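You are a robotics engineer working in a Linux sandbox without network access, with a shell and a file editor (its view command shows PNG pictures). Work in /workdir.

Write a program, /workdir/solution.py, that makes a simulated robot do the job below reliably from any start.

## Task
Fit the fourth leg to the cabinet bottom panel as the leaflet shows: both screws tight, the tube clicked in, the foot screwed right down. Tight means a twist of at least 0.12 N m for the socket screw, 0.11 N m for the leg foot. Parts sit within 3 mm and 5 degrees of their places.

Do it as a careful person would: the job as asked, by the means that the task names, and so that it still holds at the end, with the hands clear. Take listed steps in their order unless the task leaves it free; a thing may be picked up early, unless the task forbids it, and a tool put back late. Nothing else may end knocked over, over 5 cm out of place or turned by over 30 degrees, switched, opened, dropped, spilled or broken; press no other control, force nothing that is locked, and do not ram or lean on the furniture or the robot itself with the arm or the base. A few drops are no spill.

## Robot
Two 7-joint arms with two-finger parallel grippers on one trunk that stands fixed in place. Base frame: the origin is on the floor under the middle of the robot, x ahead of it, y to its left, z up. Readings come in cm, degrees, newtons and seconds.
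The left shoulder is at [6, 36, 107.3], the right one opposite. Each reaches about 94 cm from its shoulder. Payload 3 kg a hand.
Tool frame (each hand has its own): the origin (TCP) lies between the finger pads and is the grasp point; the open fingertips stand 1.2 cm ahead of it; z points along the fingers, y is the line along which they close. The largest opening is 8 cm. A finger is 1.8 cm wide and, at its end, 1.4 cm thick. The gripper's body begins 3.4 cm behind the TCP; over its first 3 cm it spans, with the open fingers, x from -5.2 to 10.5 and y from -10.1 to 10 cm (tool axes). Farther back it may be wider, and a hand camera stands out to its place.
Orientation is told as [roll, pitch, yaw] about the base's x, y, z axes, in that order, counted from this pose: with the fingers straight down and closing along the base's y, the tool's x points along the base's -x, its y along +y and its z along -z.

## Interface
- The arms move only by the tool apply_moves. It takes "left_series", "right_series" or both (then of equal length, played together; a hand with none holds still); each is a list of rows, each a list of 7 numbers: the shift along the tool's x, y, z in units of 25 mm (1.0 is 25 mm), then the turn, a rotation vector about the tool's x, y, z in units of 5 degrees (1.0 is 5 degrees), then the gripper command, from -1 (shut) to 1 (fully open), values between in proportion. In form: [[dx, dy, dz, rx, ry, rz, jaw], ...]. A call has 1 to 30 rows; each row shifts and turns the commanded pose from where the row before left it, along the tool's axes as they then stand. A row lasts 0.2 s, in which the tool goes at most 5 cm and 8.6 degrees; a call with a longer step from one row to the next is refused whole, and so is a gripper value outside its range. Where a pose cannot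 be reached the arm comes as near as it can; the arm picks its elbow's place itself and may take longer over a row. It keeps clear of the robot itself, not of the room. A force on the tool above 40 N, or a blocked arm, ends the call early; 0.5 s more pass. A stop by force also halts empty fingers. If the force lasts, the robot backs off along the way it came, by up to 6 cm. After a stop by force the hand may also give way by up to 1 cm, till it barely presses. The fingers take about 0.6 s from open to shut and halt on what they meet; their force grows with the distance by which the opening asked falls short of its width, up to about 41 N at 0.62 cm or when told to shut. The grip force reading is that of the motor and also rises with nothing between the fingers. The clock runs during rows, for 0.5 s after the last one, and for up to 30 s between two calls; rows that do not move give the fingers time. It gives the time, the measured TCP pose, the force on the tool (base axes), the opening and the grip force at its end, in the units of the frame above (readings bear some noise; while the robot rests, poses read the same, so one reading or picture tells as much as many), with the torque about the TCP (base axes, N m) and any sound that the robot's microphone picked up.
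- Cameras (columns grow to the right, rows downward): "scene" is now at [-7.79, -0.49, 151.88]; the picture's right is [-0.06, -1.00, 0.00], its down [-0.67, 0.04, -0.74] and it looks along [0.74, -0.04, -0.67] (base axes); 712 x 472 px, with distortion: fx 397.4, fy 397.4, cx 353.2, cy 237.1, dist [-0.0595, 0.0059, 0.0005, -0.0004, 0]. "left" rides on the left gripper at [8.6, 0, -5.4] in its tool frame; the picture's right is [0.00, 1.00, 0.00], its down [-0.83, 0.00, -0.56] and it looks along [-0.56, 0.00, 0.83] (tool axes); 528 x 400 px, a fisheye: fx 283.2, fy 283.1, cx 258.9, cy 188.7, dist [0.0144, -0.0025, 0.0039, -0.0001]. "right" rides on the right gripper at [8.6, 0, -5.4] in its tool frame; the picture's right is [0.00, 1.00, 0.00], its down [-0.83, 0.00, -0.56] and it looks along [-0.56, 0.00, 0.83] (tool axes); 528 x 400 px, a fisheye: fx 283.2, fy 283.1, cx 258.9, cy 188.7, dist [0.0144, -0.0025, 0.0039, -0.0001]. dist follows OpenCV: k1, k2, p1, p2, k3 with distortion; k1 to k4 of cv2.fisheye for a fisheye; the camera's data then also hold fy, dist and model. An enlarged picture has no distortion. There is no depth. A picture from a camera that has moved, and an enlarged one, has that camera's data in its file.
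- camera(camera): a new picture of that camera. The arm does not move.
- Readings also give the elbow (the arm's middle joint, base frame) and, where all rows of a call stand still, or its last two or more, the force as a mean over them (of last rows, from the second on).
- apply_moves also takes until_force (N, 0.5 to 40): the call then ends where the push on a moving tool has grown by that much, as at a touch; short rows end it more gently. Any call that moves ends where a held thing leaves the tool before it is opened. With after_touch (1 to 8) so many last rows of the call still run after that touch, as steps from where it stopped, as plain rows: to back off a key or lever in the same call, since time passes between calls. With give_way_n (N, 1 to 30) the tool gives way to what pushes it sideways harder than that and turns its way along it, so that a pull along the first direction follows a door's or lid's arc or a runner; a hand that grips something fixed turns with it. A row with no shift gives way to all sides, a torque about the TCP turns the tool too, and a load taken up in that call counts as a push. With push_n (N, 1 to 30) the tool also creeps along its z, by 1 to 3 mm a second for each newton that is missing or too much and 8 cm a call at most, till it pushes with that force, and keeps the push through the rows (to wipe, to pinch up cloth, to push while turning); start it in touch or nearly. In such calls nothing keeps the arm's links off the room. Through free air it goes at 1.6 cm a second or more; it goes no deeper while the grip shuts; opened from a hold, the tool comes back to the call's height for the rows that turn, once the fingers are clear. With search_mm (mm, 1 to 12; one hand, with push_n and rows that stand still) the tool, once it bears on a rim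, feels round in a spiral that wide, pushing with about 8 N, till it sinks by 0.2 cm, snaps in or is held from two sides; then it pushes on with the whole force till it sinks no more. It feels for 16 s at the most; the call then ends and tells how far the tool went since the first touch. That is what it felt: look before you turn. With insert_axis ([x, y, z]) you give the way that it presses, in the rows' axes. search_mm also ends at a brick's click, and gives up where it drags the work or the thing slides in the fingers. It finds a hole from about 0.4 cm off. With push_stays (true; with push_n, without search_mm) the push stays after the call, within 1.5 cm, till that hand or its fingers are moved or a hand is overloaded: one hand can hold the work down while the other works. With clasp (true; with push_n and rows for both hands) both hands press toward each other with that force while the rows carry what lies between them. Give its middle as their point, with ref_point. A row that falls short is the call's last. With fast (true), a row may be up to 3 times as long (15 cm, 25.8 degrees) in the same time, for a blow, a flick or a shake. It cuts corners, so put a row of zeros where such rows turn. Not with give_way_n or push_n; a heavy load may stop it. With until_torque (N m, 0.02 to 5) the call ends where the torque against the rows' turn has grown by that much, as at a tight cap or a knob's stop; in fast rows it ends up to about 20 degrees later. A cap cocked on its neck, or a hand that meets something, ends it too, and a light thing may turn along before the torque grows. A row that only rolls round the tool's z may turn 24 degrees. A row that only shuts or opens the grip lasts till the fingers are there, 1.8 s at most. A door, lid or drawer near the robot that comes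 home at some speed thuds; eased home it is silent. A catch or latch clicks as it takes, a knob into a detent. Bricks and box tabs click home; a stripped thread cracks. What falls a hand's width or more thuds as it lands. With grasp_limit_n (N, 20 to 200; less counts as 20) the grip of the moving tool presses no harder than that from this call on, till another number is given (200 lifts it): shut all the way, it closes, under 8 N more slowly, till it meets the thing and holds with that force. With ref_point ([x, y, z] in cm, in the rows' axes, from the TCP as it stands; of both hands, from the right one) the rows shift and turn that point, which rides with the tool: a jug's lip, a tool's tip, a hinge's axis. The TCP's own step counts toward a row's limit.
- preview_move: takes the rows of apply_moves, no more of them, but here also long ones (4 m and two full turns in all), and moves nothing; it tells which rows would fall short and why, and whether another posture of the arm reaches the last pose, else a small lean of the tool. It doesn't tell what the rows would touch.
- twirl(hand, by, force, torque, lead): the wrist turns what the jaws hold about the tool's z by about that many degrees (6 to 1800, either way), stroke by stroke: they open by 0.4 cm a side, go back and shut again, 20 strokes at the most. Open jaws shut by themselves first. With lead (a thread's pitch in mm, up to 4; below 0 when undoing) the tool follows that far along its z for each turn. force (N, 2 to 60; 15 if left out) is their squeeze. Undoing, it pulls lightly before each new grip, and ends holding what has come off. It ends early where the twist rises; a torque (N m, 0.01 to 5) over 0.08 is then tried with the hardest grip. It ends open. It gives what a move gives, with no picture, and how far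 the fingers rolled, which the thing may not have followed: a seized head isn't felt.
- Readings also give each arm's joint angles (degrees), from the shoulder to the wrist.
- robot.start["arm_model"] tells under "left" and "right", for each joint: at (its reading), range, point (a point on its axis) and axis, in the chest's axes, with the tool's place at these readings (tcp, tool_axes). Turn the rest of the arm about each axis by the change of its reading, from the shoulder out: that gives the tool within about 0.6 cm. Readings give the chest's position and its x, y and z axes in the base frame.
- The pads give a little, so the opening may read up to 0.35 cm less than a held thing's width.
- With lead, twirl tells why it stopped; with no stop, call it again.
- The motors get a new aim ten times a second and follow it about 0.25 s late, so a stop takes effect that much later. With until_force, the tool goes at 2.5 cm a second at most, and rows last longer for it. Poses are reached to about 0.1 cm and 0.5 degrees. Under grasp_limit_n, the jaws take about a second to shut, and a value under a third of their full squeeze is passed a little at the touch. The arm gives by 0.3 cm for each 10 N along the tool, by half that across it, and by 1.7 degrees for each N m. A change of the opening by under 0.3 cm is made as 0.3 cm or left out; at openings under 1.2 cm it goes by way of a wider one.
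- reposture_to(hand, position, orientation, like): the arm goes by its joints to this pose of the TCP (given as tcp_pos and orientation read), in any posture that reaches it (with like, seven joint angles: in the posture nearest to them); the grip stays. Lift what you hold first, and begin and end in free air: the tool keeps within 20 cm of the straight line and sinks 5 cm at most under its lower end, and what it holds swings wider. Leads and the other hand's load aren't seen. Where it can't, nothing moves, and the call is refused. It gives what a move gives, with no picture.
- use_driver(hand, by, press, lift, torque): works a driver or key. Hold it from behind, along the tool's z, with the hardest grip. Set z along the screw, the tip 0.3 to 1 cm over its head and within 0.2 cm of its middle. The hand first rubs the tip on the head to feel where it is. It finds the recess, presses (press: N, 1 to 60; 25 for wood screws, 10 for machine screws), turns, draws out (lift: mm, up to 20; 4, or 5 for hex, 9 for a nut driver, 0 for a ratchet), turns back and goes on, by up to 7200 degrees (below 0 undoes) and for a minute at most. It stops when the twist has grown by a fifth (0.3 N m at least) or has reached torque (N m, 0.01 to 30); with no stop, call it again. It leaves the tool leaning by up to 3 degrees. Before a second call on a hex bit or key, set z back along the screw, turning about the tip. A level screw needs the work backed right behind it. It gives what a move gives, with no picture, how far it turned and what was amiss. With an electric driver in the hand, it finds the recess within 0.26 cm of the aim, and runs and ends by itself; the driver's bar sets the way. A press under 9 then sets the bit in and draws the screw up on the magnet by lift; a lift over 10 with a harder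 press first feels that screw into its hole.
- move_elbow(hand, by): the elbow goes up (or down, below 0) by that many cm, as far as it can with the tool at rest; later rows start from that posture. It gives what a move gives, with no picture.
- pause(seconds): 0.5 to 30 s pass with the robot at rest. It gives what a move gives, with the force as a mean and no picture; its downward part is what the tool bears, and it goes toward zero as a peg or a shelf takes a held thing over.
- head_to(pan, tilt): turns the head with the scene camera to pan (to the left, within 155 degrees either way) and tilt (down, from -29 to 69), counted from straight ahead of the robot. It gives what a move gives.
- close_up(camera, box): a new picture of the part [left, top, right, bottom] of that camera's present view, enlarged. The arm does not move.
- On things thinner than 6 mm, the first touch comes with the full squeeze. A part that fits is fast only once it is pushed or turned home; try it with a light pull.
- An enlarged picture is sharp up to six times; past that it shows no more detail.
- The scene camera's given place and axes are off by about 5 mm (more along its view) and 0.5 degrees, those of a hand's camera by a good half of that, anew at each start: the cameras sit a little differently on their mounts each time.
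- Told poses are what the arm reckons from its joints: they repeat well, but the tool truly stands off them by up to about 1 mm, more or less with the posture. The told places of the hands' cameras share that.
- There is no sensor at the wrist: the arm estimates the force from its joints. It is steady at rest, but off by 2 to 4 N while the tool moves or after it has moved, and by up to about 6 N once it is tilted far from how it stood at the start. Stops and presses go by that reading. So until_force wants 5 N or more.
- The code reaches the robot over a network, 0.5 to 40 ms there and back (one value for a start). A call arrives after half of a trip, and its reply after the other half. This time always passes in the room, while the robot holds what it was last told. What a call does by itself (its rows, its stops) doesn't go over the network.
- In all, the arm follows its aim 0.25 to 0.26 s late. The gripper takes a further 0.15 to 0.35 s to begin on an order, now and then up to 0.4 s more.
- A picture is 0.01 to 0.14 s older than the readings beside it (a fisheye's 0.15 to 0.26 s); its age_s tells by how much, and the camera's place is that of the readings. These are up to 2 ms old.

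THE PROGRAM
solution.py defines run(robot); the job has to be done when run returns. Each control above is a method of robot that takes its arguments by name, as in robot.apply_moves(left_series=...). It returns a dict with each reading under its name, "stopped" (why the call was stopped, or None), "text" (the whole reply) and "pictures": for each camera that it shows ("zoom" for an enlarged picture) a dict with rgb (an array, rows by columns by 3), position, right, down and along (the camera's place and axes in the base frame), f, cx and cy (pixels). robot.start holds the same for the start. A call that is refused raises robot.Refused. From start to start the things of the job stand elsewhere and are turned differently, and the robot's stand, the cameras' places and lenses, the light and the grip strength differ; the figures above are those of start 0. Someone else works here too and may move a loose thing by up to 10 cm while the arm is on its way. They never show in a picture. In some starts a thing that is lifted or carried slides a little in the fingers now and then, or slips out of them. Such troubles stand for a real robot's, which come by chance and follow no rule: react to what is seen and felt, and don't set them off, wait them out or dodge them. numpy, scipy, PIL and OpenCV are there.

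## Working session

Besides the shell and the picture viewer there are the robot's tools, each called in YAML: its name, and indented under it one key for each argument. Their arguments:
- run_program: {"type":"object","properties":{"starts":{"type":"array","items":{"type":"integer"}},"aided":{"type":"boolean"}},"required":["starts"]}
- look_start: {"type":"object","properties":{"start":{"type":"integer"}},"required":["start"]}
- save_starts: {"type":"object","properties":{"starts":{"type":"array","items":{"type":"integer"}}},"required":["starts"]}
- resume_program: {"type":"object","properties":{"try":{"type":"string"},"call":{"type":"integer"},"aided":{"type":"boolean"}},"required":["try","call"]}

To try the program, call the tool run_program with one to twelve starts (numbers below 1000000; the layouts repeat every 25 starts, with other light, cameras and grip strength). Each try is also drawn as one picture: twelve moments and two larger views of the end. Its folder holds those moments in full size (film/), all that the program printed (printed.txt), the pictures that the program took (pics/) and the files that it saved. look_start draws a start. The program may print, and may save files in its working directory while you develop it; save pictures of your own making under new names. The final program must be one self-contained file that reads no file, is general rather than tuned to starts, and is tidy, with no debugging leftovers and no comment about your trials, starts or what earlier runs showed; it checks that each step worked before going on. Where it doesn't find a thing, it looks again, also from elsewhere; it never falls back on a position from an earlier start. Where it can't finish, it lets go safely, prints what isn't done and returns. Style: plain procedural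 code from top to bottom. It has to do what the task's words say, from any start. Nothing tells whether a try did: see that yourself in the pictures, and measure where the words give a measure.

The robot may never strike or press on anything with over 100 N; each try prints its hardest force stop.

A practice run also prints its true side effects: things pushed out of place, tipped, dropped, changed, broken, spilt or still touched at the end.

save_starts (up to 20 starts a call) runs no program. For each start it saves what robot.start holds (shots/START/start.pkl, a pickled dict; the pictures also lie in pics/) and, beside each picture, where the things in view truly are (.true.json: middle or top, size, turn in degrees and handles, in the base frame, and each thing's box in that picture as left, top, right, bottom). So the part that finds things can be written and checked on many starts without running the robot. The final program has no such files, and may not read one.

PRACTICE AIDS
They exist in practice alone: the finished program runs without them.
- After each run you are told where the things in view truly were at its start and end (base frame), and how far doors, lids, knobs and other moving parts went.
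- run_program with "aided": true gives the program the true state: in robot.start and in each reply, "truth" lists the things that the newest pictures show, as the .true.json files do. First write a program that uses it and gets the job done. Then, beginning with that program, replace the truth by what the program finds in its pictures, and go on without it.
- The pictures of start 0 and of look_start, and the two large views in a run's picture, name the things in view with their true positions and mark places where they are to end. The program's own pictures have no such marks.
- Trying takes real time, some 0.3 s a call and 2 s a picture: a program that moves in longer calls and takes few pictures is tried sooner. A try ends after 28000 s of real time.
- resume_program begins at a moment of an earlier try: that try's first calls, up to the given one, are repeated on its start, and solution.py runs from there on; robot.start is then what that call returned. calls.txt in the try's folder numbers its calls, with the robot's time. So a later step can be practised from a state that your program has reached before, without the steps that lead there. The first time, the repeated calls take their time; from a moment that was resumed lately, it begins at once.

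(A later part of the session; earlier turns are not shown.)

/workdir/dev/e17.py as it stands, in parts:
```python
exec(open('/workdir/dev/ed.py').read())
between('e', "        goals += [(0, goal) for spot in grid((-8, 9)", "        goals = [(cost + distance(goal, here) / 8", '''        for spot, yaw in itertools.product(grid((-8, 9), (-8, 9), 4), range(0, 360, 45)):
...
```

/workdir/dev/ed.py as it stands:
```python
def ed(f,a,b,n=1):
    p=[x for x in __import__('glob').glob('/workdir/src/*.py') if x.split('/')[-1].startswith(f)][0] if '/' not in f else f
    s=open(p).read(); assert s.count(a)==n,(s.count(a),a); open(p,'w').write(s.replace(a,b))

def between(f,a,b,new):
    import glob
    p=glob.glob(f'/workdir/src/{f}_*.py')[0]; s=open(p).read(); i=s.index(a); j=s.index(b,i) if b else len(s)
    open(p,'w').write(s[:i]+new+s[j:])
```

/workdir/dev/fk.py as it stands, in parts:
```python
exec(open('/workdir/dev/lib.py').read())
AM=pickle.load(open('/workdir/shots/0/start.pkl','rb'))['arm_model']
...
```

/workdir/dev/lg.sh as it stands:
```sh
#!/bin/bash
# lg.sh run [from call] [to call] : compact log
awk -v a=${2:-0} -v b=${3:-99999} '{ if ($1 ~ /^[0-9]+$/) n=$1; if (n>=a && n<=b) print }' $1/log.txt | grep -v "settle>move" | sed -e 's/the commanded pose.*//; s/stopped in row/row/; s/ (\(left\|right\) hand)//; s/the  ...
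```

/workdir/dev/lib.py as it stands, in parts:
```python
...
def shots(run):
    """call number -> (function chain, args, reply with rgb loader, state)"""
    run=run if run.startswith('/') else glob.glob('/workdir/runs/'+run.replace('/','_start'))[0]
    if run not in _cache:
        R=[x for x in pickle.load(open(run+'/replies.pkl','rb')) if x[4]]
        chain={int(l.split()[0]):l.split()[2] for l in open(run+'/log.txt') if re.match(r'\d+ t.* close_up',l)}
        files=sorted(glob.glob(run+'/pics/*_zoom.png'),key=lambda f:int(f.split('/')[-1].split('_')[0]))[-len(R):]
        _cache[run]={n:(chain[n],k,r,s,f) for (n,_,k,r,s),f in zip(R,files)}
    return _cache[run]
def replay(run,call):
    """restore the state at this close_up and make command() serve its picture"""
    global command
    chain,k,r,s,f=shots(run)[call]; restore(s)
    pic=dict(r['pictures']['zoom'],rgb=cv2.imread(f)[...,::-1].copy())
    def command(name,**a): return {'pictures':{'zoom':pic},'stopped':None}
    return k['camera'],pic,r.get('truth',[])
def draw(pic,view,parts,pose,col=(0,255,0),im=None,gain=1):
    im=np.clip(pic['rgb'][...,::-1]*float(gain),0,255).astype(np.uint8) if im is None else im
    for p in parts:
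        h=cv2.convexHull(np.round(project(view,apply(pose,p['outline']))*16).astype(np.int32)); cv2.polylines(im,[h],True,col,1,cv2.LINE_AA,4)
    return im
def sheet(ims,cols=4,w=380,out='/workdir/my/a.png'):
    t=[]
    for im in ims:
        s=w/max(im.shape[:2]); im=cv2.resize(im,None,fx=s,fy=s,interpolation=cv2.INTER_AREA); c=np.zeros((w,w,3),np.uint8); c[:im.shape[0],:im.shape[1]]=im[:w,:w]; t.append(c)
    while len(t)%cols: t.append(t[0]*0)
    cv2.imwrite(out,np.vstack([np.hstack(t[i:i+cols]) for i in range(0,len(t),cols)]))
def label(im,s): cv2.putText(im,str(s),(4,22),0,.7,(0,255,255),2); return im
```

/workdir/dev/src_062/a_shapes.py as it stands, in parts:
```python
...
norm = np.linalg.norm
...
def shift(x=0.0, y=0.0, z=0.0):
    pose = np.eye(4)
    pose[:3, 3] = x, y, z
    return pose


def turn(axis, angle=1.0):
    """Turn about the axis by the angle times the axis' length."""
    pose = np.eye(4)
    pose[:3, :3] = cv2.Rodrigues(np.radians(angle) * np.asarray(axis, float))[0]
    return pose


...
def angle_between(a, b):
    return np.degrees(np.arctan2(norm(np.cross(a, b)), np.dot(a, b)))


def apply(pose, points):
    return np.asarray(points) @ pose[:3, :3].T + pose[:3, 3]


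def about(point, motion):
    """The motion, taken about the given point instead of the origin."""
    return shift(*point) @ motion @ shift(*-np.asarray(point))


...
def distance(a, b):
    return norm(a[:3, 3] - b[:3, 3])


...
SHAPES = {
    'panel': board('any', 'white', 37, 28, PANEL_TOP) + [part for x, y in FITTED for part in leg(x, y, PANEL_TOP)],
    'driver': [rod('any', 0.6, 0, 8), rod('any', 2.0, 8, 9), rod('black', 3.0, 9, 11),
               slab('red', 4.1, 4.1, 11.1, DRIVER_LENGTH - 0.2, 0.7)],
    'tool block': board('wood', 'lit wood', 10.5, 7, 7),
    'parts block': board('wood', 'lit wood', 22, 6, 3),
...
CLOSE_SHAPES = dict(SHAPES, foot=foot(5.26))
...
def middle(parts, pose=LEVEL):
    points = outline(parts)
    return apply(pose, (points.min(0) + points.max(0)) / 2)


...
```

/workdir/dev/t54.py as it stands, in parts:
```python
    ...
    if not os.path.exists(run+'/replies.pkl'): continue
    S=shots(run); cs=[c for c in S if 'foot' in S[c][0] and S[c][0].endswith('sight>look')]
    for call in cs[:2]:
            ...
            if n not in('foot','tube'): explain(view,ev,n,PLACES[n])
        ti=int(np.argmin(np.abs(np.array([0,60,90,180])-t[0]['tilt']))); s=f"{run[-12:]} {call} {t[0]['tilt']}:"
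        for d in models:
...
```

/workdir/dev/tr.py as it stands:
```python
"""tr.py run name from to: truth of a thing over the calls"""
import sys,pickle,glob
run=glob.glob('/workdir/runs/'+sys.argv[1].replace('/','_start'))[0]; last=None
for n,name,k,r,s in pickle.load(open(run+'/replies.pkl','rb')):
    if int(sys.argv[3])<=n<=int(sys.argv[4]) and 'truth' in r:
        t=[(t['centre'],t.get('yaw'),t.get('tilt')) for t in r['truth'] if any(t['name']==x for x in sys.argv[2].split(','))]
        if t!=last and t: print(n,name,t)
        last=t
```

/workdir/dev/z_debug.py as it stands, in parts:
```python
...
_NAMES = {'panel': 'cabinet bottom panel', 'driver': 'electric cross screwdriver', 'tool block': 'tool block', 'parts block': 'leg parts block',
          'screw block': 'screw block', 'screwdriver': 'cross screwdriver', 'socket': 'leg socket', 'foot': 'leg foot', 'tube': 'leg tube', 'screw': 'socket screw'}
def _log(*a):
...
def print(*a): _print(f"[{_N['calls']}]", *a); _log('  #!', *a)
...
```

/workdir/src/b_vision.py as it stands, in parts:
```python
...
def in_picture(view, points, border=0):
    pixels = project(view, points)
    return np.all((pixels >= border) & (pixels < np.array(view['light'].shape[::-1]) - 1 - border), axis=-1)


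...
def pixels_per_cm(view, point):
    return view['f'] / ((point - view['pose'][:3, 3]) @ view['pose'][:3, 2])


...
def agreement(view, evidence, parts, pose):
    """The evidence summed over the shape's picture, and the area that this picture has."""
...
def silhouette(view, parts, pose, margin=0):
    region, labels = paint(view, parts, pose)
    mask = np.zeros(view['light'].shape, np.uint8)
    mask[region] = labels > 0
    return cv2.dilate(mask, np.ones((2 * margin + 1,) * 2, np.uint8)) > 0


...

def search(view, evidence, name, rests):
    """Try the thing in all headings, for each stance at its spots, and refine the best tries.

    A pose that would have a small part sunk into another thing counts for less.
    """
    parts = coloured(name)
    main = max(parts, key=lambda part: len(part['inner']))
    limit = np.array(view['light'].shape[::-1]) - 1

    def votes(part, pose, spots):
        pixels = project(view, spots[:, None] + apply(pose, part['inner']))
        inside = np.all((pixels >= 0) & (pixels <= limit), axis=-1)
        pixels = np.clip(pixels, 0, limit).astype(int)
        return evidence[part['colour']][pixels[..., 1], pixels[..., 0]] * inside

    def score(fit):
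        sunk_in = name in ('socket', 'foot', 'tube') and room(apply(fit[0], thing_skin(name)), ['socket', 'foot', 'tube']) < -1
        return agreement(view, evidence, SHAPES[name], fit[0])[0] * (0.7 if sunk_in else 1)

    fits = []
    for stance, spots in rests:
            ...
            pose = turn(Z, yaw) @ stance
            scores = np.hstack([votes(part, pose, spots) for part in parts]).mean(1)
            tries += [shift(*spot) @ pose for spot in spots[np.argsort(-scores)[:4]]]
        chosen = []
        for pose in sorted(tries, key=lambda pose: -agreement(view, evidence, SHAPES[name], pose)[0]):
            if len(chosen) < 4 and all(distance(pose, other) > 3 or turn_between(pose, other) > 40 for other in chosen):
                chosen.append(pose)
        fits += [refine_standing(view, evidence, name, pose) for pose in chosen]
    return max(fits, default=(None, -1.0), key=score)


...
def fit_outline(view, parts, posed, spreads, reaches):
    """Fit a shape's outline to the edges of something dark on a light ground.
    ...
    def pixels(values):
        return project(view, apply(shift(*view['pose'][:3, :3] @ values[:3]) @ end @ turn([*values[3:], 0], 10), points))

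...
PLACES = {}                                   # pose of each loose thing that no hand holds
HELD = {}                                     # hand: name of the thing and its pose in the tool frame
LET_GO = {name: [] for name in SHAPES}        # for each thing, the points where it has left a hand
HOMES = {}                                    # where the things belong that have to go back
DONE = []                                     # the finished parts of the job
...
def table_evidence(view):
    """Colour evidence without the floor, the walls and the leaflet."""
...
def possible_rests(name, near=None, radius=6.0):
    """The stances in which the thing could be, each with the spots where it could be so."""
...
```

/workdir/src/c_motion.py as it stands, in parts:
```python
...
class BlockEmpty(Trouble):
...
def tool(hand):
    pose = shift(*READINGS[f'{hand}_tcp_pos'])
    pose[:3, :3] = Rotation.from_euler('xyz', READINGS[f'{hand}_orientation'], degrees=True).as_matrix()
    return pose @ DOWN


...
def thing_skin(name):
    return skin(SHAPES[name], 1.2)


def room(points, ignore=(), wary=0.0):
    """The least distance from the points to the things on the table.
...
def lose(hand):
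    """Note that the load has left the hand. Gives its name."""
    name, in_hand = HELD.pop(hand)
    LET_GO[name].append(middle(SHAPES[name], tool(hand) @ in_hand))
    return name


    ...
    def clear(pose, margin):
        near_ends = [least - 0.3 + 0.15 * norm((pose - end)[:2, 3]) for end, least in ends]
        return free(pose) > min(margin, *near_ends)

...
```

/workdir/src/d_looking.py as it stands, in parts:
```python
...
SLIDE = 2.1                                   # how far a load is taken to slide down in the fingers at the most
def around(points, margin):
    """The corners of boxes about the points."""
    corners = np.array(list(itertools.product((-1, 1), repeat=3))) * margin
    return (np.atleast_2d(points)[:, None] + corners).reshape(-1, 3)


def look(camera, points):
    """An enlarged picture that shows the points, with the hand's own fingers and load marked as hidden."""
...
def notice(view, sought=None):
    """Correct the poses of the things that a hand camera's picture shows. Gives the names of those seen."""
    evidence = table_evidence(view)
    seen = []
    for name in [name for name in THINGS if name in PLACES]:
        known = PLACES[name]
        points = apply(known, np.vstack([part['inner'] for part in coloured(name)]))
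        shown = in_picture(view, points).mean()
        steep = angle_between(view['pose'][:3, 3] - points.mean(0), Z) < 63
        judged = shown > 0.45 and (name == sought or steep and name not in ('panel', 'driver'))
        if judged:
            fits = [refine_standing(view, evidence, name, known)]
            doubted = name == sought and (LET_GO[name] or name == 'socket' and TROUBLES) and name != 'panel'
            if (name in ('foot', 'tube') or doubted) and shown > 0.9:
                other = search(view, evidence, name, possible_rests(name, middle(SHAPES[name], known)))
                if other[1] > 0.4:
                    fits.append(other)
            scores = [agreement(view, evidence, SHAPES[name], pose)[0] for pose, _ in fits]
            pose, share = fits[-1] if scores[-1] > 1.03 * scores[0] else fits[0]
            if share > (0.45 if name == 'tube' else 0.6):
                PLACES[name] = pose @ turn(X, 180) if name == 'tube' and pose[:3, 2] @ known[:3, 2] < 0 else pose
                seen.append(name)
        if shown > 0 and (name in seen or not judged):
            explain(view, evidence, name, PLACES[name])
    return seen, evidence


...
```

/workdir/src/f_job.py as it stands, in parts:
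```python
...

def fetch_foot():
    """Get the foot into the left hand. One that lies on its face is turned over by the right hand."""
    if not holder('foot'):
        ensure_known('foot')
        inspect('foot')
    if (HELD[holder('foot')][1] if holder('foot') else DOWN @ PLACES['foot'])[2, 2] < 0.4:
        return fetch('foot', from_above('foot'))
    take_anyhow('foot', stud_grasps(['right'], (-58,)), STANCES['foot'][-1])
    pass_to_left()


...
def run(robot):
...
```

```bash
cd /workdir; cat > /tmp/t1.py <<'E'
exec(open('/workdir/dev/lib.py').read())
ims=[]
for call in (318,327,358):
    cam,pic,truth=replay('067/220',call)
    here,(name,in_hand)=tool('left'),HELD['left']
    view=look('left',around(apply(here,[0,0,0]),3))
    view['hidden'] = view['fingers'] | silhouette(view, SHAPES['panel'][2:], PLACES['panel'], 8)
    def posed(slide):
        return lambda values: (here @ shift(*values[:3]) @ about(0.6 * Z, turn([*values[3:5], 0])) @ shift(z=slide) @ in_hand @ turn(Z, values[5]))
    spreads=(0.25, 0.06, 0.4, 1, 7, 7)
    fits=[fit_outline(view, CLOSE_SHAPES[name], posed(slide), spreads, (0.8, 0.4, 0.2, 0.1)) for slide in np.linspace(0,SLIDE,4)]
    print(call,[round(s,2) for _,s in fits], [(t['centre'],t['tilt']) for t in truth if t['name']=='leg foot'], in_hand[:3,3], in_hand[:3,2])
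    im=draw(pic,view,CLOSE_SHAPES[name],here@in_hand,(0,0,255),gain=1.5)
    im=draw(pic,view,CLOSE_SHAPES[name],max(fits,key=lambda f:f[1])[0],(0,255,0),im)
    ims.append(label(im,call))
sheet(ims,3,520)
E
python3 /tmp/t1.py
```

```text
318 [np.float64(0.34), np.float64(0.33), np.float64(0.3), np.float64(0.06)] [([82.4, 28.2, 81.3], 7)] [0.  0.  3.9] [-0.  0. -1.]
327 [np.float64(0.33), np.float64(0.34), np.float64(0.29), np.float64(0.31)] [([82.5, 28.2, 81.5], 6)] [0.  0.  3.9] [-0.  0. -1.]
358 [np.float64(0.73), np.float64(0.72), np.float64(0.68), np.float64(0.72)] [([81.0, 30.1, 80.9], 0)] [0.  0.  3.9] [-0.  0. -1.]
```

View /workdir/my/a.png

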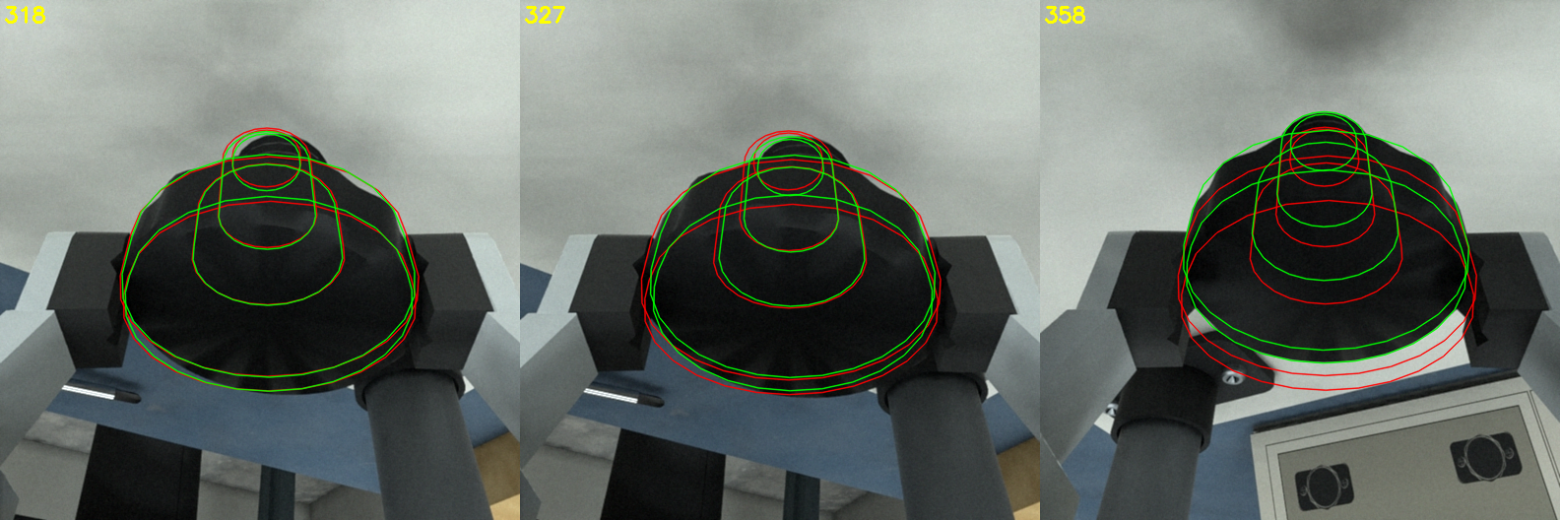

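```bash
cd /workdir; W=150 dev/lg.sh runs/067_start219 335 480 | grep -v "outline share\|look close_up" | head -130; python3 dev/tr.py 067/219 "leg foot" 0 500 | head -50
```

```text
335 t487 lift>take>travel R [ 69.03 -16.8 86.39] [ 0 0 90] F[-1 1 -1] w7.43 j[ 13 -11 45 -66]
 # seen parts block err [ 0.14 -0.55 0. ] tilt 0.0/0 yaw -0.1
 # seen screw block err [-0.01 -0.17 0. ] tilt 0.0/0 yaw -1.1
 # seen foot err [-0.96 1.11 -0.12] tilt 60.0/0 yaw 88.1
339 t489 lift>take>travel R [ 69.21 -17.59 86.33] [ 0 0 90] F[0 2 0] w7.43 j[ 13 -10 44 -67]
341 t492 take>grip>move R [ 69.12 -17.61 76.28] [ 0 0 90] F[0 0 0] w7.43 j[ 11 -14 36 -66]
342 t494 take>grip>set_opening R [ 69.09 -17.62 76.25] [ 0 0 90] F[1 0 0] w5.98 j[ 11 -14 36 -66]
343 t495 take>lift_off>move R [ 69.08 -17.67 80.16] [ 0 0 90] F[-1 0 -3] w5.98 j[ 12 -13 39 -66]
345 t497 set_down>go_over>travel R [ 76.23 -24.12 78.4 ] [ 0 0 90] F[-2 1 -2] w5.98 j[ 11 -12 44 -73]
346 t499 clear_away>set_down>move R [ 76.16 -24.15 76.23] [ 0 0 90] F[0 1 0] w5.98 j[ 11 -12 43 -74] |stopped: row 8: TOUCH; 
347 t500 set_down>release>set_opening R [ 76.15 -24.15 76.23] [ 0 0 90] F[-1 1 0] w7.38 j[ 11 -12 43 -74]
348 t501 set_down>release>move R [ 76.16 -24.16 82.14] [ 0 0 90] F[ 1 1 -1] w7.38 j[ 12 -12 48 -74]
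350 t506 lift>take>travel R [ 67.16 -32.1 83.91] [ 0 45 -34] F[ 1 1 -2] w7.38 j[-4 24 97 23]
 # seen foot err [-0.01 -0.1 0.05] tilt 0.0/0 yaw -31.7
354 t511 lift>take>travel R [ 60.91 -28.5 87.89] [ 0 0 12] F[0 0 0] w7.38 j[-4 2 36 -5]
 # seen foot err [ 1.54 0.18 -0.12] tilt 60.0/0 yaw -48.2
358 t514 lift>take>travel R [ 56.04 -29.24 85.49] [ 0 -30 10] F[0 1 1] w7.38 j[ 14 9 -19 -12]
 # seen foot err [ 0.06 -0.14 -0.12] tilt 60.0/0 yaw -45.6
362 t518 lift>take>travel R [ 67.59 -27.11 85.56] [ 0 30 12] F[-1 0 -1] w7.38 j[-11 6 85 -7]
 # seen foot err [ 0.14 -0.09 0.05] tilt 0.0/0 yaw 2.4
366 t522 lift>take>travel R [ 61.03 -28.54 87.9 ] [ 0 0 46] F[0 0 0] w7.38 j[ -6 3 35 -40]
 # seen parts block err [-0.24 0.14 0. ] tilt 0.0/0 yaw -0.3
 # seen foot err [ 1.13 1.02 -0.12] tilt 60.0/0 yaw -10.9
 #! Trouble: the foot does not keep its place
369 t526 recover>move R [ 61.01 -28.54 92.78] [ 0 0 46] F[-1 -1 -1] w7.38 j[ -6 2 42 -39]
371 t528 survey>park>travel R [ 39.98 -54.88 104.12] [ 0 0 45] F[-1 0 -1] w7.38 j[-25 -13 57 -64]
374 t531 inspect>go_to_any>travel R [ 62.04 -27.32 87.63] [ 0 0 45] F[0 0 1] w7.38 j[ -7 4 37 -39]
 # seen parts block err [-0.25 0.17 0. ] tilt 0.0/0 yaw -0.4
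 # seen foot err [ 1.13 1.03 -0.12] tilt 60.0/0 yaw -10.6
378 t541 lift>take>travel R [ 55.18 -34.99 81.85] [ 0 60 -133] F[1 1 1] w7.38 j[-10 113 55 20]
 # seen parts block err [-0.48 0.32 0. ] tilt 0.0/0 yaw -0.5
 # seen foot err [ 0.81 1.25 -0.12] tilt 60.0/0 yaw -3.9
382 t543 lift>take>travel R [ 55.74 -35.44 81.78] [ 0 60 -126] F[0 0 2] w7.38 j[-11 104 58 22]
385 t547 take>grip>move R [ 60.85 -28.43 76.78] [ 0 60 -126] F[1 0 1] w7.38 j[ -7 114 55 20]
386 t549 take>grip>set_opening R [ 60.84 -28.4 76.8 ] [ 0 60 -126] F[0 1 1] w5.06 j[ -7 114 55 20]
387 t550 lift>take>lift_off R [ 64.59 -28.42 80.73] [ 0 60 -126] F[ 1 -1 -1] w5.06 j[ -7 110 52 28]
389 t554 set_down>go_over>travel R [ 66.17 -12.16 79.92] [ 0 0 -52] F[ 0 0 -1] w5.06 j[-24 25 40 59]
390 t556 carry>set_down>move R [ 66.1 -12.13 76.77] [ 0 0 -52] F[-1 1 0] w5.06 j[-22 26 37 58]
391 t557 set_down>release>set_opening R [ 66.1 -12.13 76.82] [ 0 0 -52] F[-1 1 0] w7.36 j[-22 26 37 58]
392 t558 set_down>release>move R [ 66.1 -12.17 82.88] [ 0 0 -53] F[ 2 2 -1] w7.36 j[-24 23 42 60]
394 t561 take>park>travel R [ 40.16 -55.06 103.88] [ 0 0 -52] F[ 0 1 -1] w7.36 j[-46 -29 62 46]
396 t566 fetch>take>travel L [ 66.08 -12.2 87.88] [ 0 0 -53] F[0 2 0] w7.41 j[ 4 -4 63 -12]
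 # seen parts block err [ 0.15 -0.05 0. ] tilt 0.0/0 yaw 0.5
 # seen screw block err [-0. 0.11 0. ] tilt 0.0/0 yaw 0.2
 # seen foot err [ 0.06 -0.13 -0.03] tilt 60.0/60 yaw -21.8
 #! Trouble: the left hand cannot take the foot
399 t569 recover>move L [ 66.12 -12.11 92.86] [ 0 0 -53] F[-1 1 -2] w7.41 j[ 4 -4 67 -12]
401 t573 survey>park>travel L [ 40.08 54.95 103.9 ] [ 0 0 -53] F[1 0 0] w7.41 j[-28 -16 58 -69]
 # after foot err [ 0.06 -0.13 -0.03] tilt 60.0/60 yaw -21.8 [([66.8, -12.9, 75.9], 60)]
404 t577 inspect>go_to_any>travel R [ 66.77 -13.01 87.76] [ 0 0 -45] F[-1 0 0] w7.36 j[-28 21 47 53]
 # seen parts block err [-0.26 -0.23 0. ] tilt 0.0/0 yaw -0.2
 # seen foot err [ 0.13 -0.27 -0.03] tilt 60.0/60 yaw -18.0
408 t585 lift>take>travel R [61.1 -4.84 81.83] [ 1 60 126] F[-2 -1 -1] w7.36 j[-18 -53 63 -44]
 # seen parts block err [-0.08 0.07 0. ] tilt 0.0/0 yaw 0.4
 # seen foot err [ 0.21 0.02 -0.03] tilt 60.0/60 yaw -18.2
412 t588 lift>take>travel R [61.15 -4.4 81.76] [ -1 60 124] F[-2 -1 -1] w7.36 j[-18 -53 63 -43]
414 t591 take>grip>move R [ 66.04 -11.61 76.82] [ 0 60 125] F[-3 0 -1] w7.36 j[-21 -57 55 -42]
415 t593 take>grip>set_opening R [ 66.01 -11.58 76.8 ] [ 0 60 125] F[-2 0 -1] w5.06 j[-21 -57 55 -42]
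416 t594 take>lift_off>move R [ 66. -11.62 80.71] [ 0 60 125] F[-1 -1 -1] w5.06 j[-21 -57 56 -44]
418 t596 set_down>go_over>travel R [ 66.2 -12.14 79.91] [ 0 0 125] F[0 1 0] w5.06 j[ 12 -13 38 -95]
419 t599 carry>set_down>move R [ 66.24 -12.14 77.87] [ 0 0 125] F[0 0 1] w5.06 j[ 12 -14 36 -95] |stopped: row 8: TOUCH; 
420 t600 set_down>release>set_opening R [ 66.24 -12.14 77.87] [ 0 0 125] F[0 1 1] w7.36 j[ 12 -14 36 -95]
421 t601 set_down>release>move R [ 66.2 -12.14 83.83] [ 0 0 125] F[0 0 0] w7.36 j[ 14 -12 41 -96]
423 t604 take>park>travel R [ 39.82 -54.93 103.97] [ 0 0 110] F[ 0 1 -1] w7.36 j[ -7 -4 56 -136]
425 t609 fetch>take>travel L [ 66.15 -12.16 87.89] [ 0 0 -55] F[ 0 2 -1] w7.41 j[ 2 -2 63 -15]
 # seen parts block err [0.13 0.03 0. ] tilt 0.0/0 yaw 0.5
 # seen screw block err [-0.05 0.18 0. ] tilt 0.0/0 yaw 0.3
 # seen foot err [0.04 0.07 0.05] tilt 0.0/0 yaw -2.6
429 t611 fetch>take>travel L [ 66.26 -12.14 87.93] [ 0 0 -48] F[ 0 1 -1] w7.41 j[ 1 0 62 -9]
431 t614 take>grip>move L [ 66.24 -12.16 77.85] [ 0 0 -48] F[0 0 0] w7.41 j[ 1 -1 56 -9]
432 t616 take>grip>set_opening L [ 66.24 -12.15 77.85] [ 0 0 -48] F[ 0 1 -1] w0.0 j[ 1 -1 56 -8]
433 t617 take>grip>set_opening L [ 66.24 -12.15 77.85] [ 0 0 -48] F[ 0 1 -1] w7.43 j[ 1 -1 56 -8]
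434 t618 take>grip>move L [ 66.23 -12.19 82.9 ] [ 0 0 -48] F[ 0 1 -1] w7.43 j[ 1 -1 59 -8]
 #! Trouble: the left hand did not get hold of the foot
435 t620 recover>move L [ 66.23 -12.18 87.81] [ 0 0 -48] F[ 0 1 -1] w7.43 j[ 1 -1 62 -8]
437 t624 survey>park>travel L [ 40.14 55.28 103.69] [ 0 0 -48] F[0 0 0] w7.43 j[-30 -16 57 -64]
 # after foot err [-0.43 -0.31 0.5 ] tilt 90.0/0 yaw 34.2 [([68.8, -20.9, 76.0], 0)]
440 t629 inspect>go_to_any>travel R [ 68.38 -21.41 88.49] [ 0 0 105] F[0 1 0] w7.36 j[ 11 -8 44 -86]
 # seen parts block err [-0.06 -0.22 0. ] tilt 0.0/0 yaw -0.4
 # seen foot err [-0.11 1.48 -0.12] tilt 60.0/0 yaw -36.1
443 t641 carry>push_out>set_opening R [ 68.36 -21.32 88.3 ] [ 0 0 105] F[1 0 0] w0.0 j[ 11 -8 44 -86]
445 t644 carry>push_out>travel R [ 71.01 -23.99 81.19] [ 0 0 15] F[1 2 0] w0.0 j[-5 6 40 -8]
446 t646 carry>push_out>move R [ 71.11 -24.01 79.17] [ 0 0 15] F[0 2 0] w0.0 j[-5 6 38 -8] |stopped: row 7: TOUCH; 
447 t647 carry>push_out>move R [ 71.02 -23.9 84.22] [ 0 0 15] F[ 0 0 -2] w0.0 j[-6 5 42 -8]
 #! Trouble: the foot had to be pushed into the open
448 t649 recover>move R [ 70.99 -23.96 89.25] [ 0 0 15] F[ 1 -1 -2] w0.0 j[-6 4 47 -7]
450 t652 survey>park>travel R [ 39.95 -54.93 103.9 ] [ 0 0 15] F[-1 0 -1] w0.0 j[-22 -12 57 -34]
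 # after foot err [ 0.93 -0.39 0.6 ] tilt 90.0/60 yaw 61.1 [([68.6, -20.9, 75.9], 60)]
453 t656 inspect>go_to_any>travel R [ 69.49 -21.25 88.59] [ 0 0 15] F[1 0 0] w0.0 j[-4 3 46 -4]
 # seen parts block err [-0.04 -0.52 0. ] tilt 0.0/0 yaw -0.3
 # seen foot err [ 0.19 -0.01 -0.03] tilt 60.0/60 yaw -30.4
456 t667 carry>push_out>set_opening R [ 69.5 -21.23 88.57] [ 0 0 15] F[0 0 0] w0.0 j[-4 3 46 -4]
458 t672 carry>push_out>travel R [ 71.37 -25.3 81.12] [ 0 0 166] F[0 1 0] w0.0 j[ 22 -22 42 -143]
459 t674 carry>push_out>move R [ 71.21 -25.31 76. ] [ 0 0 165] F[-1 1 -1] w0.0 j[ 19 -24 38 -141]
460 t678 carry>push_out>move R [ 67.81 -19.28 76.04] [ 0 0 165] F[-2 0 -1] w0.0 j[ 20 -25 35 -134]
461 t678 carry>push_out>move R [ 67.72 -19.24 81.06] [ 0 0 165] F[ 1 -1 -1] w0.0 j[ 22 -23 39 -135]
 #! Trouble: the foot had to be pushed into the open
462 t680 recover>move R [ 67.72 -19.24 85.99] [ 0 0 165] F[ 0 1 -1] w0.0 j[ 25 -20 43 -137]
464 t683 survey>park>travel R [ 39.96 -54.96 104.09] [ 0 0 110] F[1 1 0] w0.0 j[ 6 3 56 -142]
 # after foot err [-0.17 -0.26 0.08] tilt 60.0/60 yaw -25.4 [([65.2, -15.5, 75.8], 60)]
467 t688 inspect>go_to_any>travel R [ 65.11 -15.94 87.77] [ 0 0 105] F[-1 0 -2] w0.0 j[ 27 -20 44 -74]
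 # seen foot err [-0.07 0.07 0.08] tilt 60.0/60 yaw -8.5
471 t694 lift>take>travel R [ 68.18 -18.27 86.48] [ 0 -15 135] F[-1 0 -2] w7.38 j[ 37 -14 56 -114]
 # seen foot err [0.07 0.12 0.08] tilt 60.0/60 yaw -19.2
475 t697 lift>take>travel R [ 67.66 -18.85 86.43] [ 0 -15 124] F[ 0 0 -1] w7.38 j[ 36 -11 51 -106]
477 t700 take>grip>move R [ 66.19 -16.74 76.79] [ 0 -15 125] F[1 0 1] w7.38 j[ 32 -15 41 -104]
478 t701 take>grip>set_opening R [ 66.19 -16.74 76.79] [ 0 -15 125] F[1 1 1] w5.06 j[ 32 -15 41 -104]
479 t703 lift>take>lift_off R [ 68.48 -16.74 80.84] [ 0 -15 125] F[ 1 0 -1] w5.06 j[ 33 -14 47 -104]
1 head_to [([61.0, -28.4, 76.0], -122.0, 0)]
386 apply_moves [([60.9, -28.3, 76.1], -122.0, 1)]
387 apply_moves [([64.6, -28.4, 80.0], -121.0, 1)]
388 preview_move [([64.6, -28.3, 80.0], -122.0, 1)]
389 apply_moves [([66.5, -12.6, 79.5], -43.0, 60)]
390 apply_moves [([66.4, -12.6, 76.3], -44.0, 60)]
391 apply_moves [([67.0, -12.8, 75.9], -30.0, 60)]
392 apply_moves [([66.8, -12.9, 75.9], -37.0, 60)]
415 apply_moves [([66.9, -12.9, 75.8], -37.0, 60)]
416 apply_moves [([66.8, -12.9, 79.8], -37.0, 60)]
417 preview_move [([66.9, -12.9, 79.8], -37.0, 60)]
418 apply_moves [([66.2, -12.1, 78.1], -45.0, 0)]
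419 apply_moves [([66.2, -12.1, 76.1], -45.0, 0)]
420 apply_moves [([66.2, -12.2, 76.0], -45.0, 0)]
430 apply_moves [([68.1, -18.4, 76.1], -46.0, 0)]
431 apply_moves [([68.8, -20.9, 76.0], -46.0, 0)]
446 apply_moves [([68.6, -21.0, 75.9], -34.0, 60)]
447 apply_moves [([68.6, -20.9, 75.9], -34.0, 60)]
460 apply_moves [([65.2, -15.5, 75.8], -36.0, 60)]
478 apply_moves [([65.3, -15.5, 75.8], -36.0, 60)]
479 apply_moves [([67.6, -15.5, 79.9], -36.0, 60)]
481 apply_moves [([66.2, -12.2, 78.0], -35.0, 2)]
482 apply_moves [([66.2, -12.2, 76.1], -35.0, 2)]
483 apply_moves [([66.1, -12.2, 76.0], -35.0, 0)]
495 apply_moves [([66.1, -12.2, 76.1], -35.0, 0)]
496 apply_moves [([66.5, -12.3, 80.1], -35.0, 0)]
498 apply_moves [([82.7, 39.0, 89.1], -45.0, 0)]
499 pause [([82.7, 38.9, 89.0], -45.0, 0)]
```

```bash
cd /workdir; cat > /tmp/t2.py <<'E'
exec(open('/workdir/dev/lib.py').read())
ims=[]
S=shots('067/219')
for call in [c for c in S if 335<c<480][:16]:
    if 'sight' not in S[call][0]: continue
    cam,pic,truth=replay('067/219',call)
    if cam=='scene' or 'foot' not in PLACES: continue
    view=look(cam,around(middle(SHAPES['foot'],PLACES['foot']),3))
    ev=table_evidence(view)
    t=[t for t in truth if t['name']=='leg foot']
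    if not t: continue
    c=np.array(t[0]['centre'])
    res=[]
    im=None
    for k,rest in enumerate(possible_rests('foot',c)):
        pose,share=search(view,ev,'foot',[rest])
        if pose is None: continue
        res.append((k,round(share,2),int(agreement(view,ev,SHAPES['foot'],pose)[0])))
        if k<2: im=draw(pic,view,SHAPES['foot'],pose,[(0,255,0),(0,0,255)][k],im,gain=1.6)
    print(call,t[0]['tilt'],res)
    ims.append(label(im,f"{call} {t[0]['tilt']}"))
sheet(ims,4,400)
E
python3 /tmp/t2.py
```

```text
337 0 [(0, 0.97, 7019), (1, 0.97, 7026), (2, 0.91, 6643), (3, 0.96, 6961)]
352 0 [(0, 0.86, 12027), (1, 0.99, 11538), (2, 0.91, 9481), (3, 1.0, 10394)]
356 0 [(0, 0.83, 12579), (1, 0.97, 13388), (2, 0.86, 11042), (3, 1.0, 11502)]
360 0 [(0, 0.87, 9636), (1, 0.9, 9878), (2, 0.77, 8770), (3, 0.86, 6790)]
364 0 [(0, 0.88, 15917), (1, 0.98, 14023), (2, 0.94, 11170), (3, 1.0, 13759)]
368 0 [(0, 0.82, 8759), (1, 0.96, 9348), (2, 0.86, 7792), (3, 1.0, 8087)]
376 0 [(0, 0.82, 9743), (1, 0.99, 10292), (2, 0.87, 8405), (3, 1.0, 8875)]
380 0 [(0, 0.81, 11327), (1, 0.95, 11987), (2, 0.88, 10501), (3, 1.0, 10363)]
398 60 [(0, 0.76, 8123), (1, 0.95, 9082), (2, 0.9, 7491), (3, 1.0, 8079)]
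406 60 [(0, 0.63, 7529), (1, 0.86, 8972), (2, 0.83, 7537), (3, 0.99, 8823)]
410 60 [(0, 0.68, 9555), (1, 0.85, 10847), (2, 0.86, 9667), (3, 0.99, 10505)]
427 0 [(0, 0.93, 9972), (1, 1.0, 9575), (2, 0.91, 8112), (3, 1.0, 8071)]
442 0 [(0, 0.89, 14139), (1, 0.99, 14324), (2, 0.89, 11962), (3, 1.0, 12159)]
```

View /workdir/my/a.png

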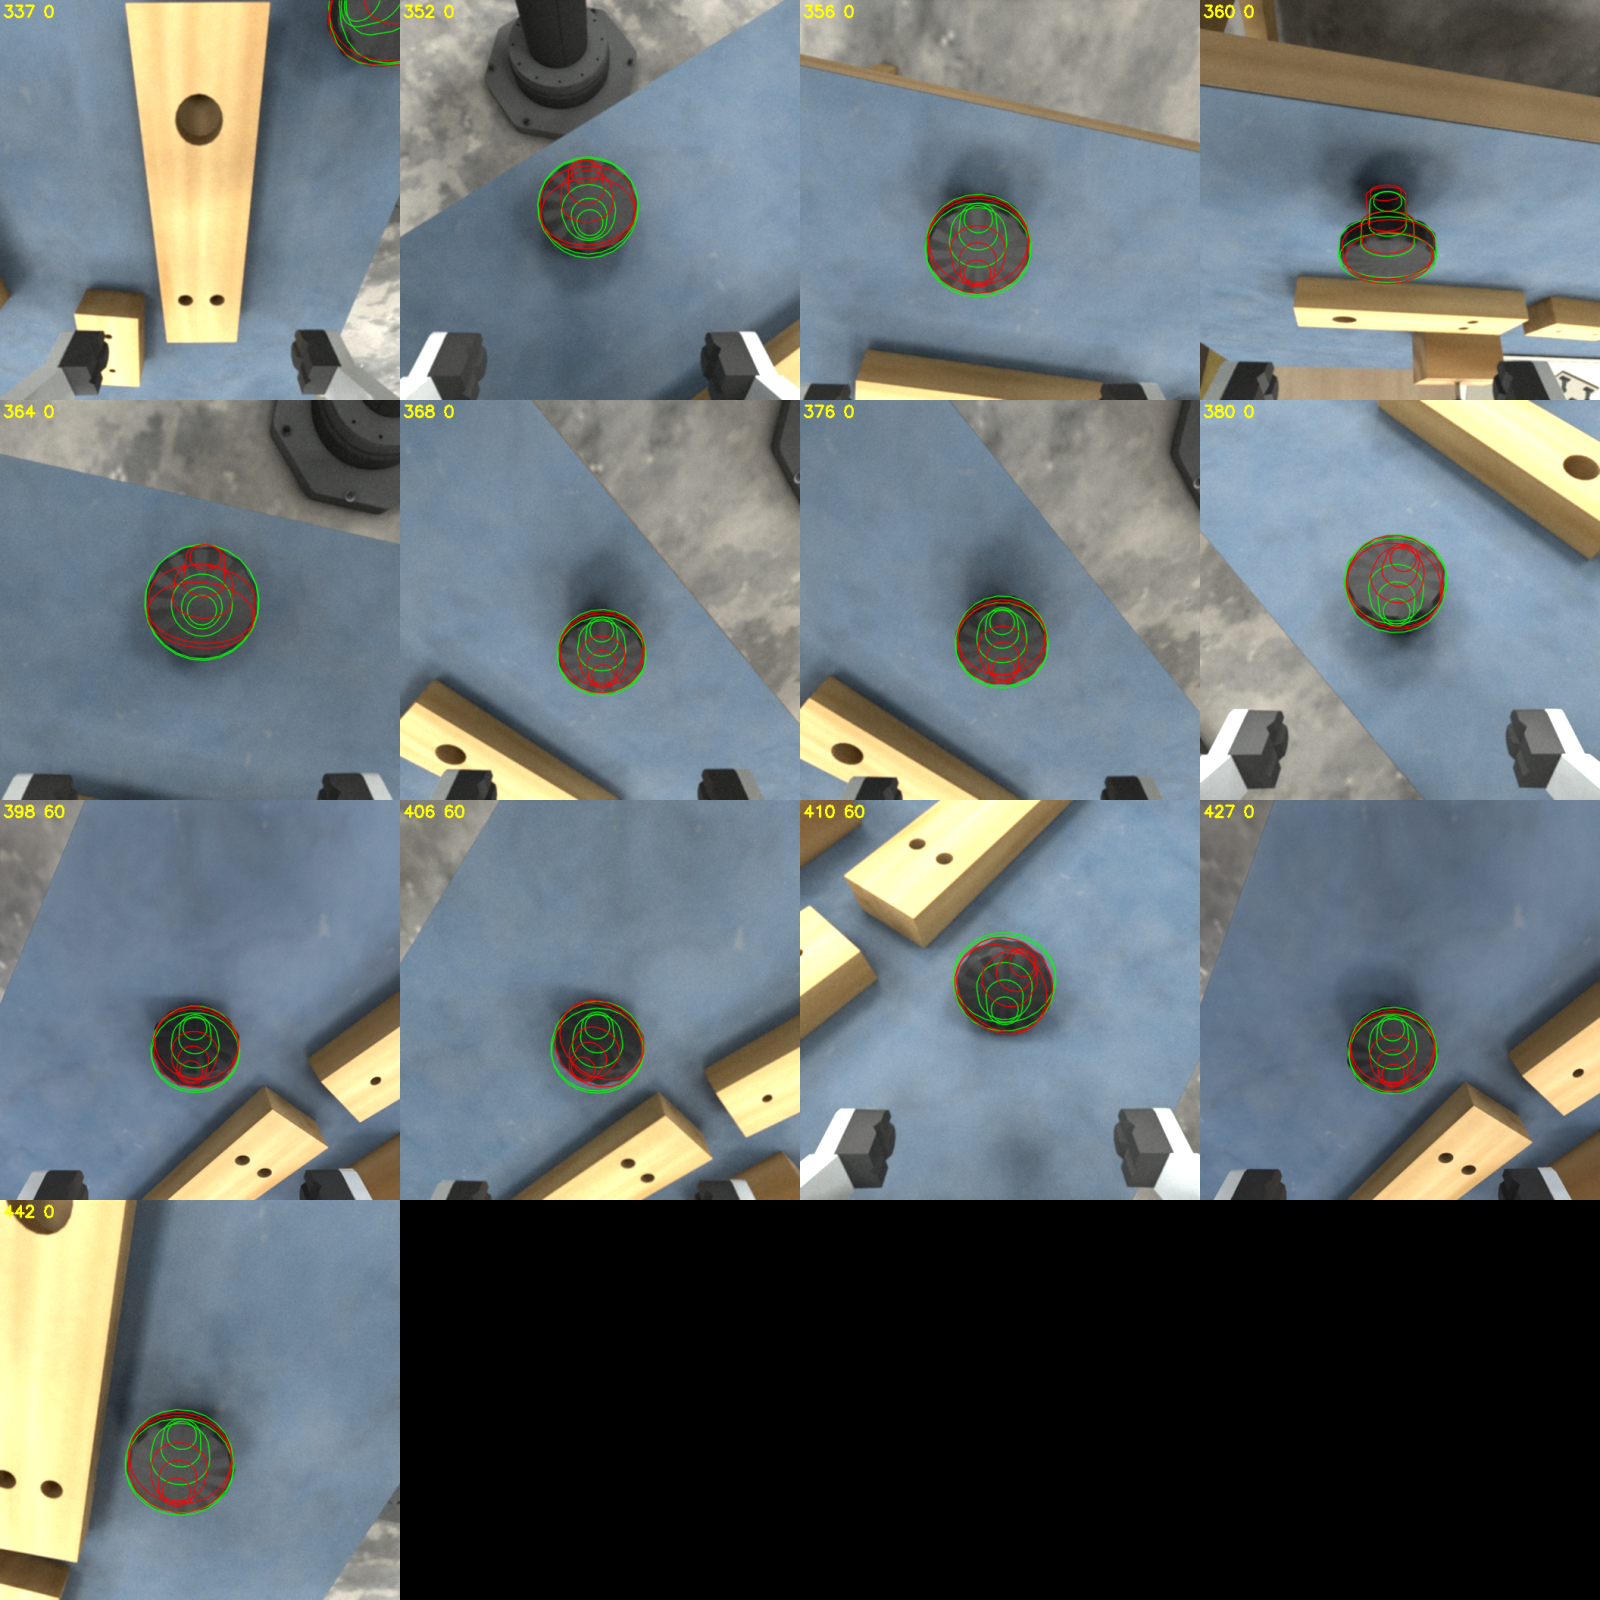

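```bash
cd /workdir; cp -r src dev/src_067; cat > /tmp/e1.py <<'E'
exec(open('/workdir/dev/ed.py').read())
ed('b','''def search(view, evidence, name, rests):
    """Try the thing in all headings, for each stance at its spots, and refine the best tries.

    A pose that would have a small part sunk into another thing counts for less.
    """
''','''def merit(view, evidence, name, pose):
    """How well the pose explains the picture, in pixels. One that has a small part sunk into another thing counts for less.

    From one side, a standing foot looks like one that leans toward the eye, so its last pictures count as well.
    """
    total = agreement(view, evidence, SHAPES[name], pose)[0]
    for earlier, black, point in FOOT_VIEWS[-3:] * (name == 'foot'):
        weight = (pixels_per_cm(view, point) / pixels_per_cm(earlier, point)) ** 2
        total += weight * max(agreement(earlier, {'black': black}, SHAPES[name], pose)[0], 0)
    sunk_in = name in ('socket', 'foot', 'tube') and room(apply(pose, thing_skin(name)), ['socket', 'foot', 'tube']) < -1
    return total * (0.7 if sunk_in else 1)


def search(view, evidence, name, rests):
    """Try the thing in all headings, for each stance at its spots, and refine the best tries."""
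''')
ed('b','''    def score(fit):
        sunk_in = name in ('socket', 'foot', 'tube') and room(apply(fit[0], thing_skin(name)), ['socket', 'foot', 'tube']) < -1
        return agreement(view, evidence, SHAPES[name], fit[0])[0] * (0.7 if sunk_in else 1)

''','')
ed('b','''default=(None, -1.0), key=score)''','''default=(None, -1.0), key=lambda fit: merit(view, evidence, name, fit[0]))''')
ed('b','''HOMES = {}       ''','''FOOT_VIEWS = []                               # close pictures of the foot since it last left a hand
HOMES = {}       ''')
ed('d','''            scores = [agreement(view, evidence, SHAPES[name], pose)[0] for pose, _ in fits]
''','''            scores = [merit(view, evidence, name, pose) for pose, _ in fits]
''')
ed('d','''                seen.append(name)
''','''                seen.append(name)
                if name == 'foot' and shown > 0.9:
                    FOOT_VIEWS.append((view, evidence['black'].copy(), pose[:3, 3]))
''')
ed('c','''    name, in_hand = HELD.pop(hand)
''','''    name, in_hand = HELD.pop(hand)
    if name == 'foot':
        FOOT_VIEWS.clear()
''')
E
python3 /tmp/e1.py
cat > /tmp/t3.py <<'E'
import sys
exec(open('/workdir/dev/lib.py').read())
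from multiprocessing import Pool
def one(run):
    out=[]
    try: S=shots(run)
    except Exception as e: return out
    keep=[]; n0=0; mine=None
    for call,(chain,k,r,s,f) in S.items():
        if not chain.endswith('sight>look') and not chain.endswith('ensure_known>look'): continue
        cam,pic,truth=replay(run,call)
        if 'foot' not in PLACES: keep=[]; mine=None; continue
        if len(LET_GO['foot'])!=n0: n0=len(LET_GO['foot']); keep=[]; mine=None
        view=look(cam,around(middle(SHAPES['foot'],PLACES['foot']),3))
        pts=apply(PLACES['foot'],np.vstack([p['inner'] for p in SHAPES['foot']]))
        if in_picture(view,pts).mean()<0.45: continue
        t=[t for t in truth if t['name']=='leg foot']
        if not t: continue
        P0=dict(PLACES); res=[]
        for mode in (0,1):
            PLACES.clear(); PLACES.update(P0); FOOT_VIEWS[:]=keep if mode else []
            if mode and mine is not None and distance(mine,P0['foot'])<4: PLACES['foot']=mine
            seen,_=notice(view,'foot' if 'fetch_foot' in chain or False else None)
            res.append((round(angle_between(PLACES['foot'][:3,2],Z)), round(norm(middle(SHAPES['foot'],PLACES['foot'])-t[0]['centre']),1)) if 'foot' in seen else None)
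        keep=list(FOOT_VIEWS); mine=PLACES['foot']
        if res[0] or res[1]: out.append((run[-14:],call,cam,t[0]['tilt'],res,len(keep)))
    return out
runs=sorted(r for r in glob.glob('/workdir/runs/0[56]*') if os.path.exists(r+'/replies.pkl') and int(r.split('/')[-1][:3])>=int(sys.argv[1]))
with Pool(os.cpu_count()) as p: R=sum(p.map(one,runs,1),[])
bad=lambda x,m: x[4][m] is not None and (abs(x[4][m][0]-x[3])>25 or x[4][m][1]>1.3)
print(len(runs),len(R),sum(bad(x,0) for x in R),sum(bad(x,1) for x in R))
for x in R:
    if bad(x,0) or bad(x,1): print(x)
E
nproc; time python3 /tmp/t3.py 60
```

```text
2
43 172 22 19
('s/061_start176', 349, 'right', 0, [(60, np.float64(1.3)), (60, np.float64(1.3))], 1)
('s/061_start176', 353, 'right', 0, [(60, np.float64(1.4)), (60, np.float64(1.4))], 2)
('s/061_start177', 279, 'left', 0, [(90, np.float64(1.5)), (90, np.float64(0.9))], 0)
('s/061_start183', 286, 'right', 0, [(90, np.float64(1.7)), (90, np.float64(1.7))], 0)
('s/061_start183', 303, 'right', 2, [(90, np.float64(0.5)), (90, np.float64(0.5))], 0)
('s/061_start183', 329, 'right', 60, [(180, np.float64(1.6)), (180, np.float64(1.6))], 3)
('s/061_start183', 370, 'right', 60, [(60, np.float64(0.0)), (180, np.float64(0.9))], 4)
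('s/062_start177', 311, 'right', 0, [(60, np.float64(1.2)), (60, np.float64(1.2))], 1)
('s/062_start177', 315, 'right', 0, [(60, np.float64(0.9)), (60, np.float64(0.9))], 1)
('s/062_start177', 330, 'right', 0, [(60, np.float64(1.5)), (0, np.float64(0.4))], 2)
('s/062_start190', 558, 'right', 0, [(0, np.float64(0.4)), (60, np.float64(1.6))], 2)
('s/062_start191', 305, 'right', 0, [(60, np.float64(0.6)), (60, np.float64(0.6))], 1)
('s/062_start194', 60, 'left', 0, [(90, np.float64(1.0)), (90, np.float64(1.0))], 0)
('/066_start1001', 328, 'right', 0, [(60, np.float64(1.9)), (60, np.float64(1.9))], 1)
('/066_start1001', 332, 'right', 0, [(60, np.float64(1.2)), (60, np.float64(1.2))], 2)
('s/067_start219', 333, 'right', 0, [(60, np.float64(1.5)), (0, np.float64(0.2))], 2)
('s/067_start219', 337, 'right', 0, [(60, np.float64(1.5)), None], 2)
('s/067_start219', 356, 'right', 0, [(60, np.float64(1.6)), (0, np.float64(0.2))], 4)
('s/067_start219', 360, 'right', 0, [(60, np.float64(0.2)), (0, np.float64(0.2))], 5)
('s/067_start219', 368, 'right', 0, [(60, np.float64(1.5)), (0, np.float64(0.2))], 7)
('s/067_start219', 376, 'right', 0, [(60, np.float64(1.5)), (0, np.float64(0.2))], 8)
('s/067_start219', 380, 'right', 0, [(60, np.float64(1.5)), (0, np.float64(0.1))], 9)
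('s/067_start219', 442, 'right', 0, [(60, np.float64(1.5)), (60, np.float64(1.5))], 2)
('s/067_start219', 455, 'right', 60, [(60, np.float64(0.2)), (90, np.float64(0.6))], 3)
('s/067_start219', 469, 'right', 60, [(60, np.float64(0.1)), (180, np.float64(0.6))], 4)
('s/067_start220', 31, 'left', 60, [(90, np.float64(1.2)), (90, np.float64(1.2))], 1)
('s/067_start222', 500, 'right', 0, [(0, np.float64(0.7)), (60, np.float64(0.8))], 2)
real	2m45.380s
user	5m18.047s
sys	0m2.785s
```

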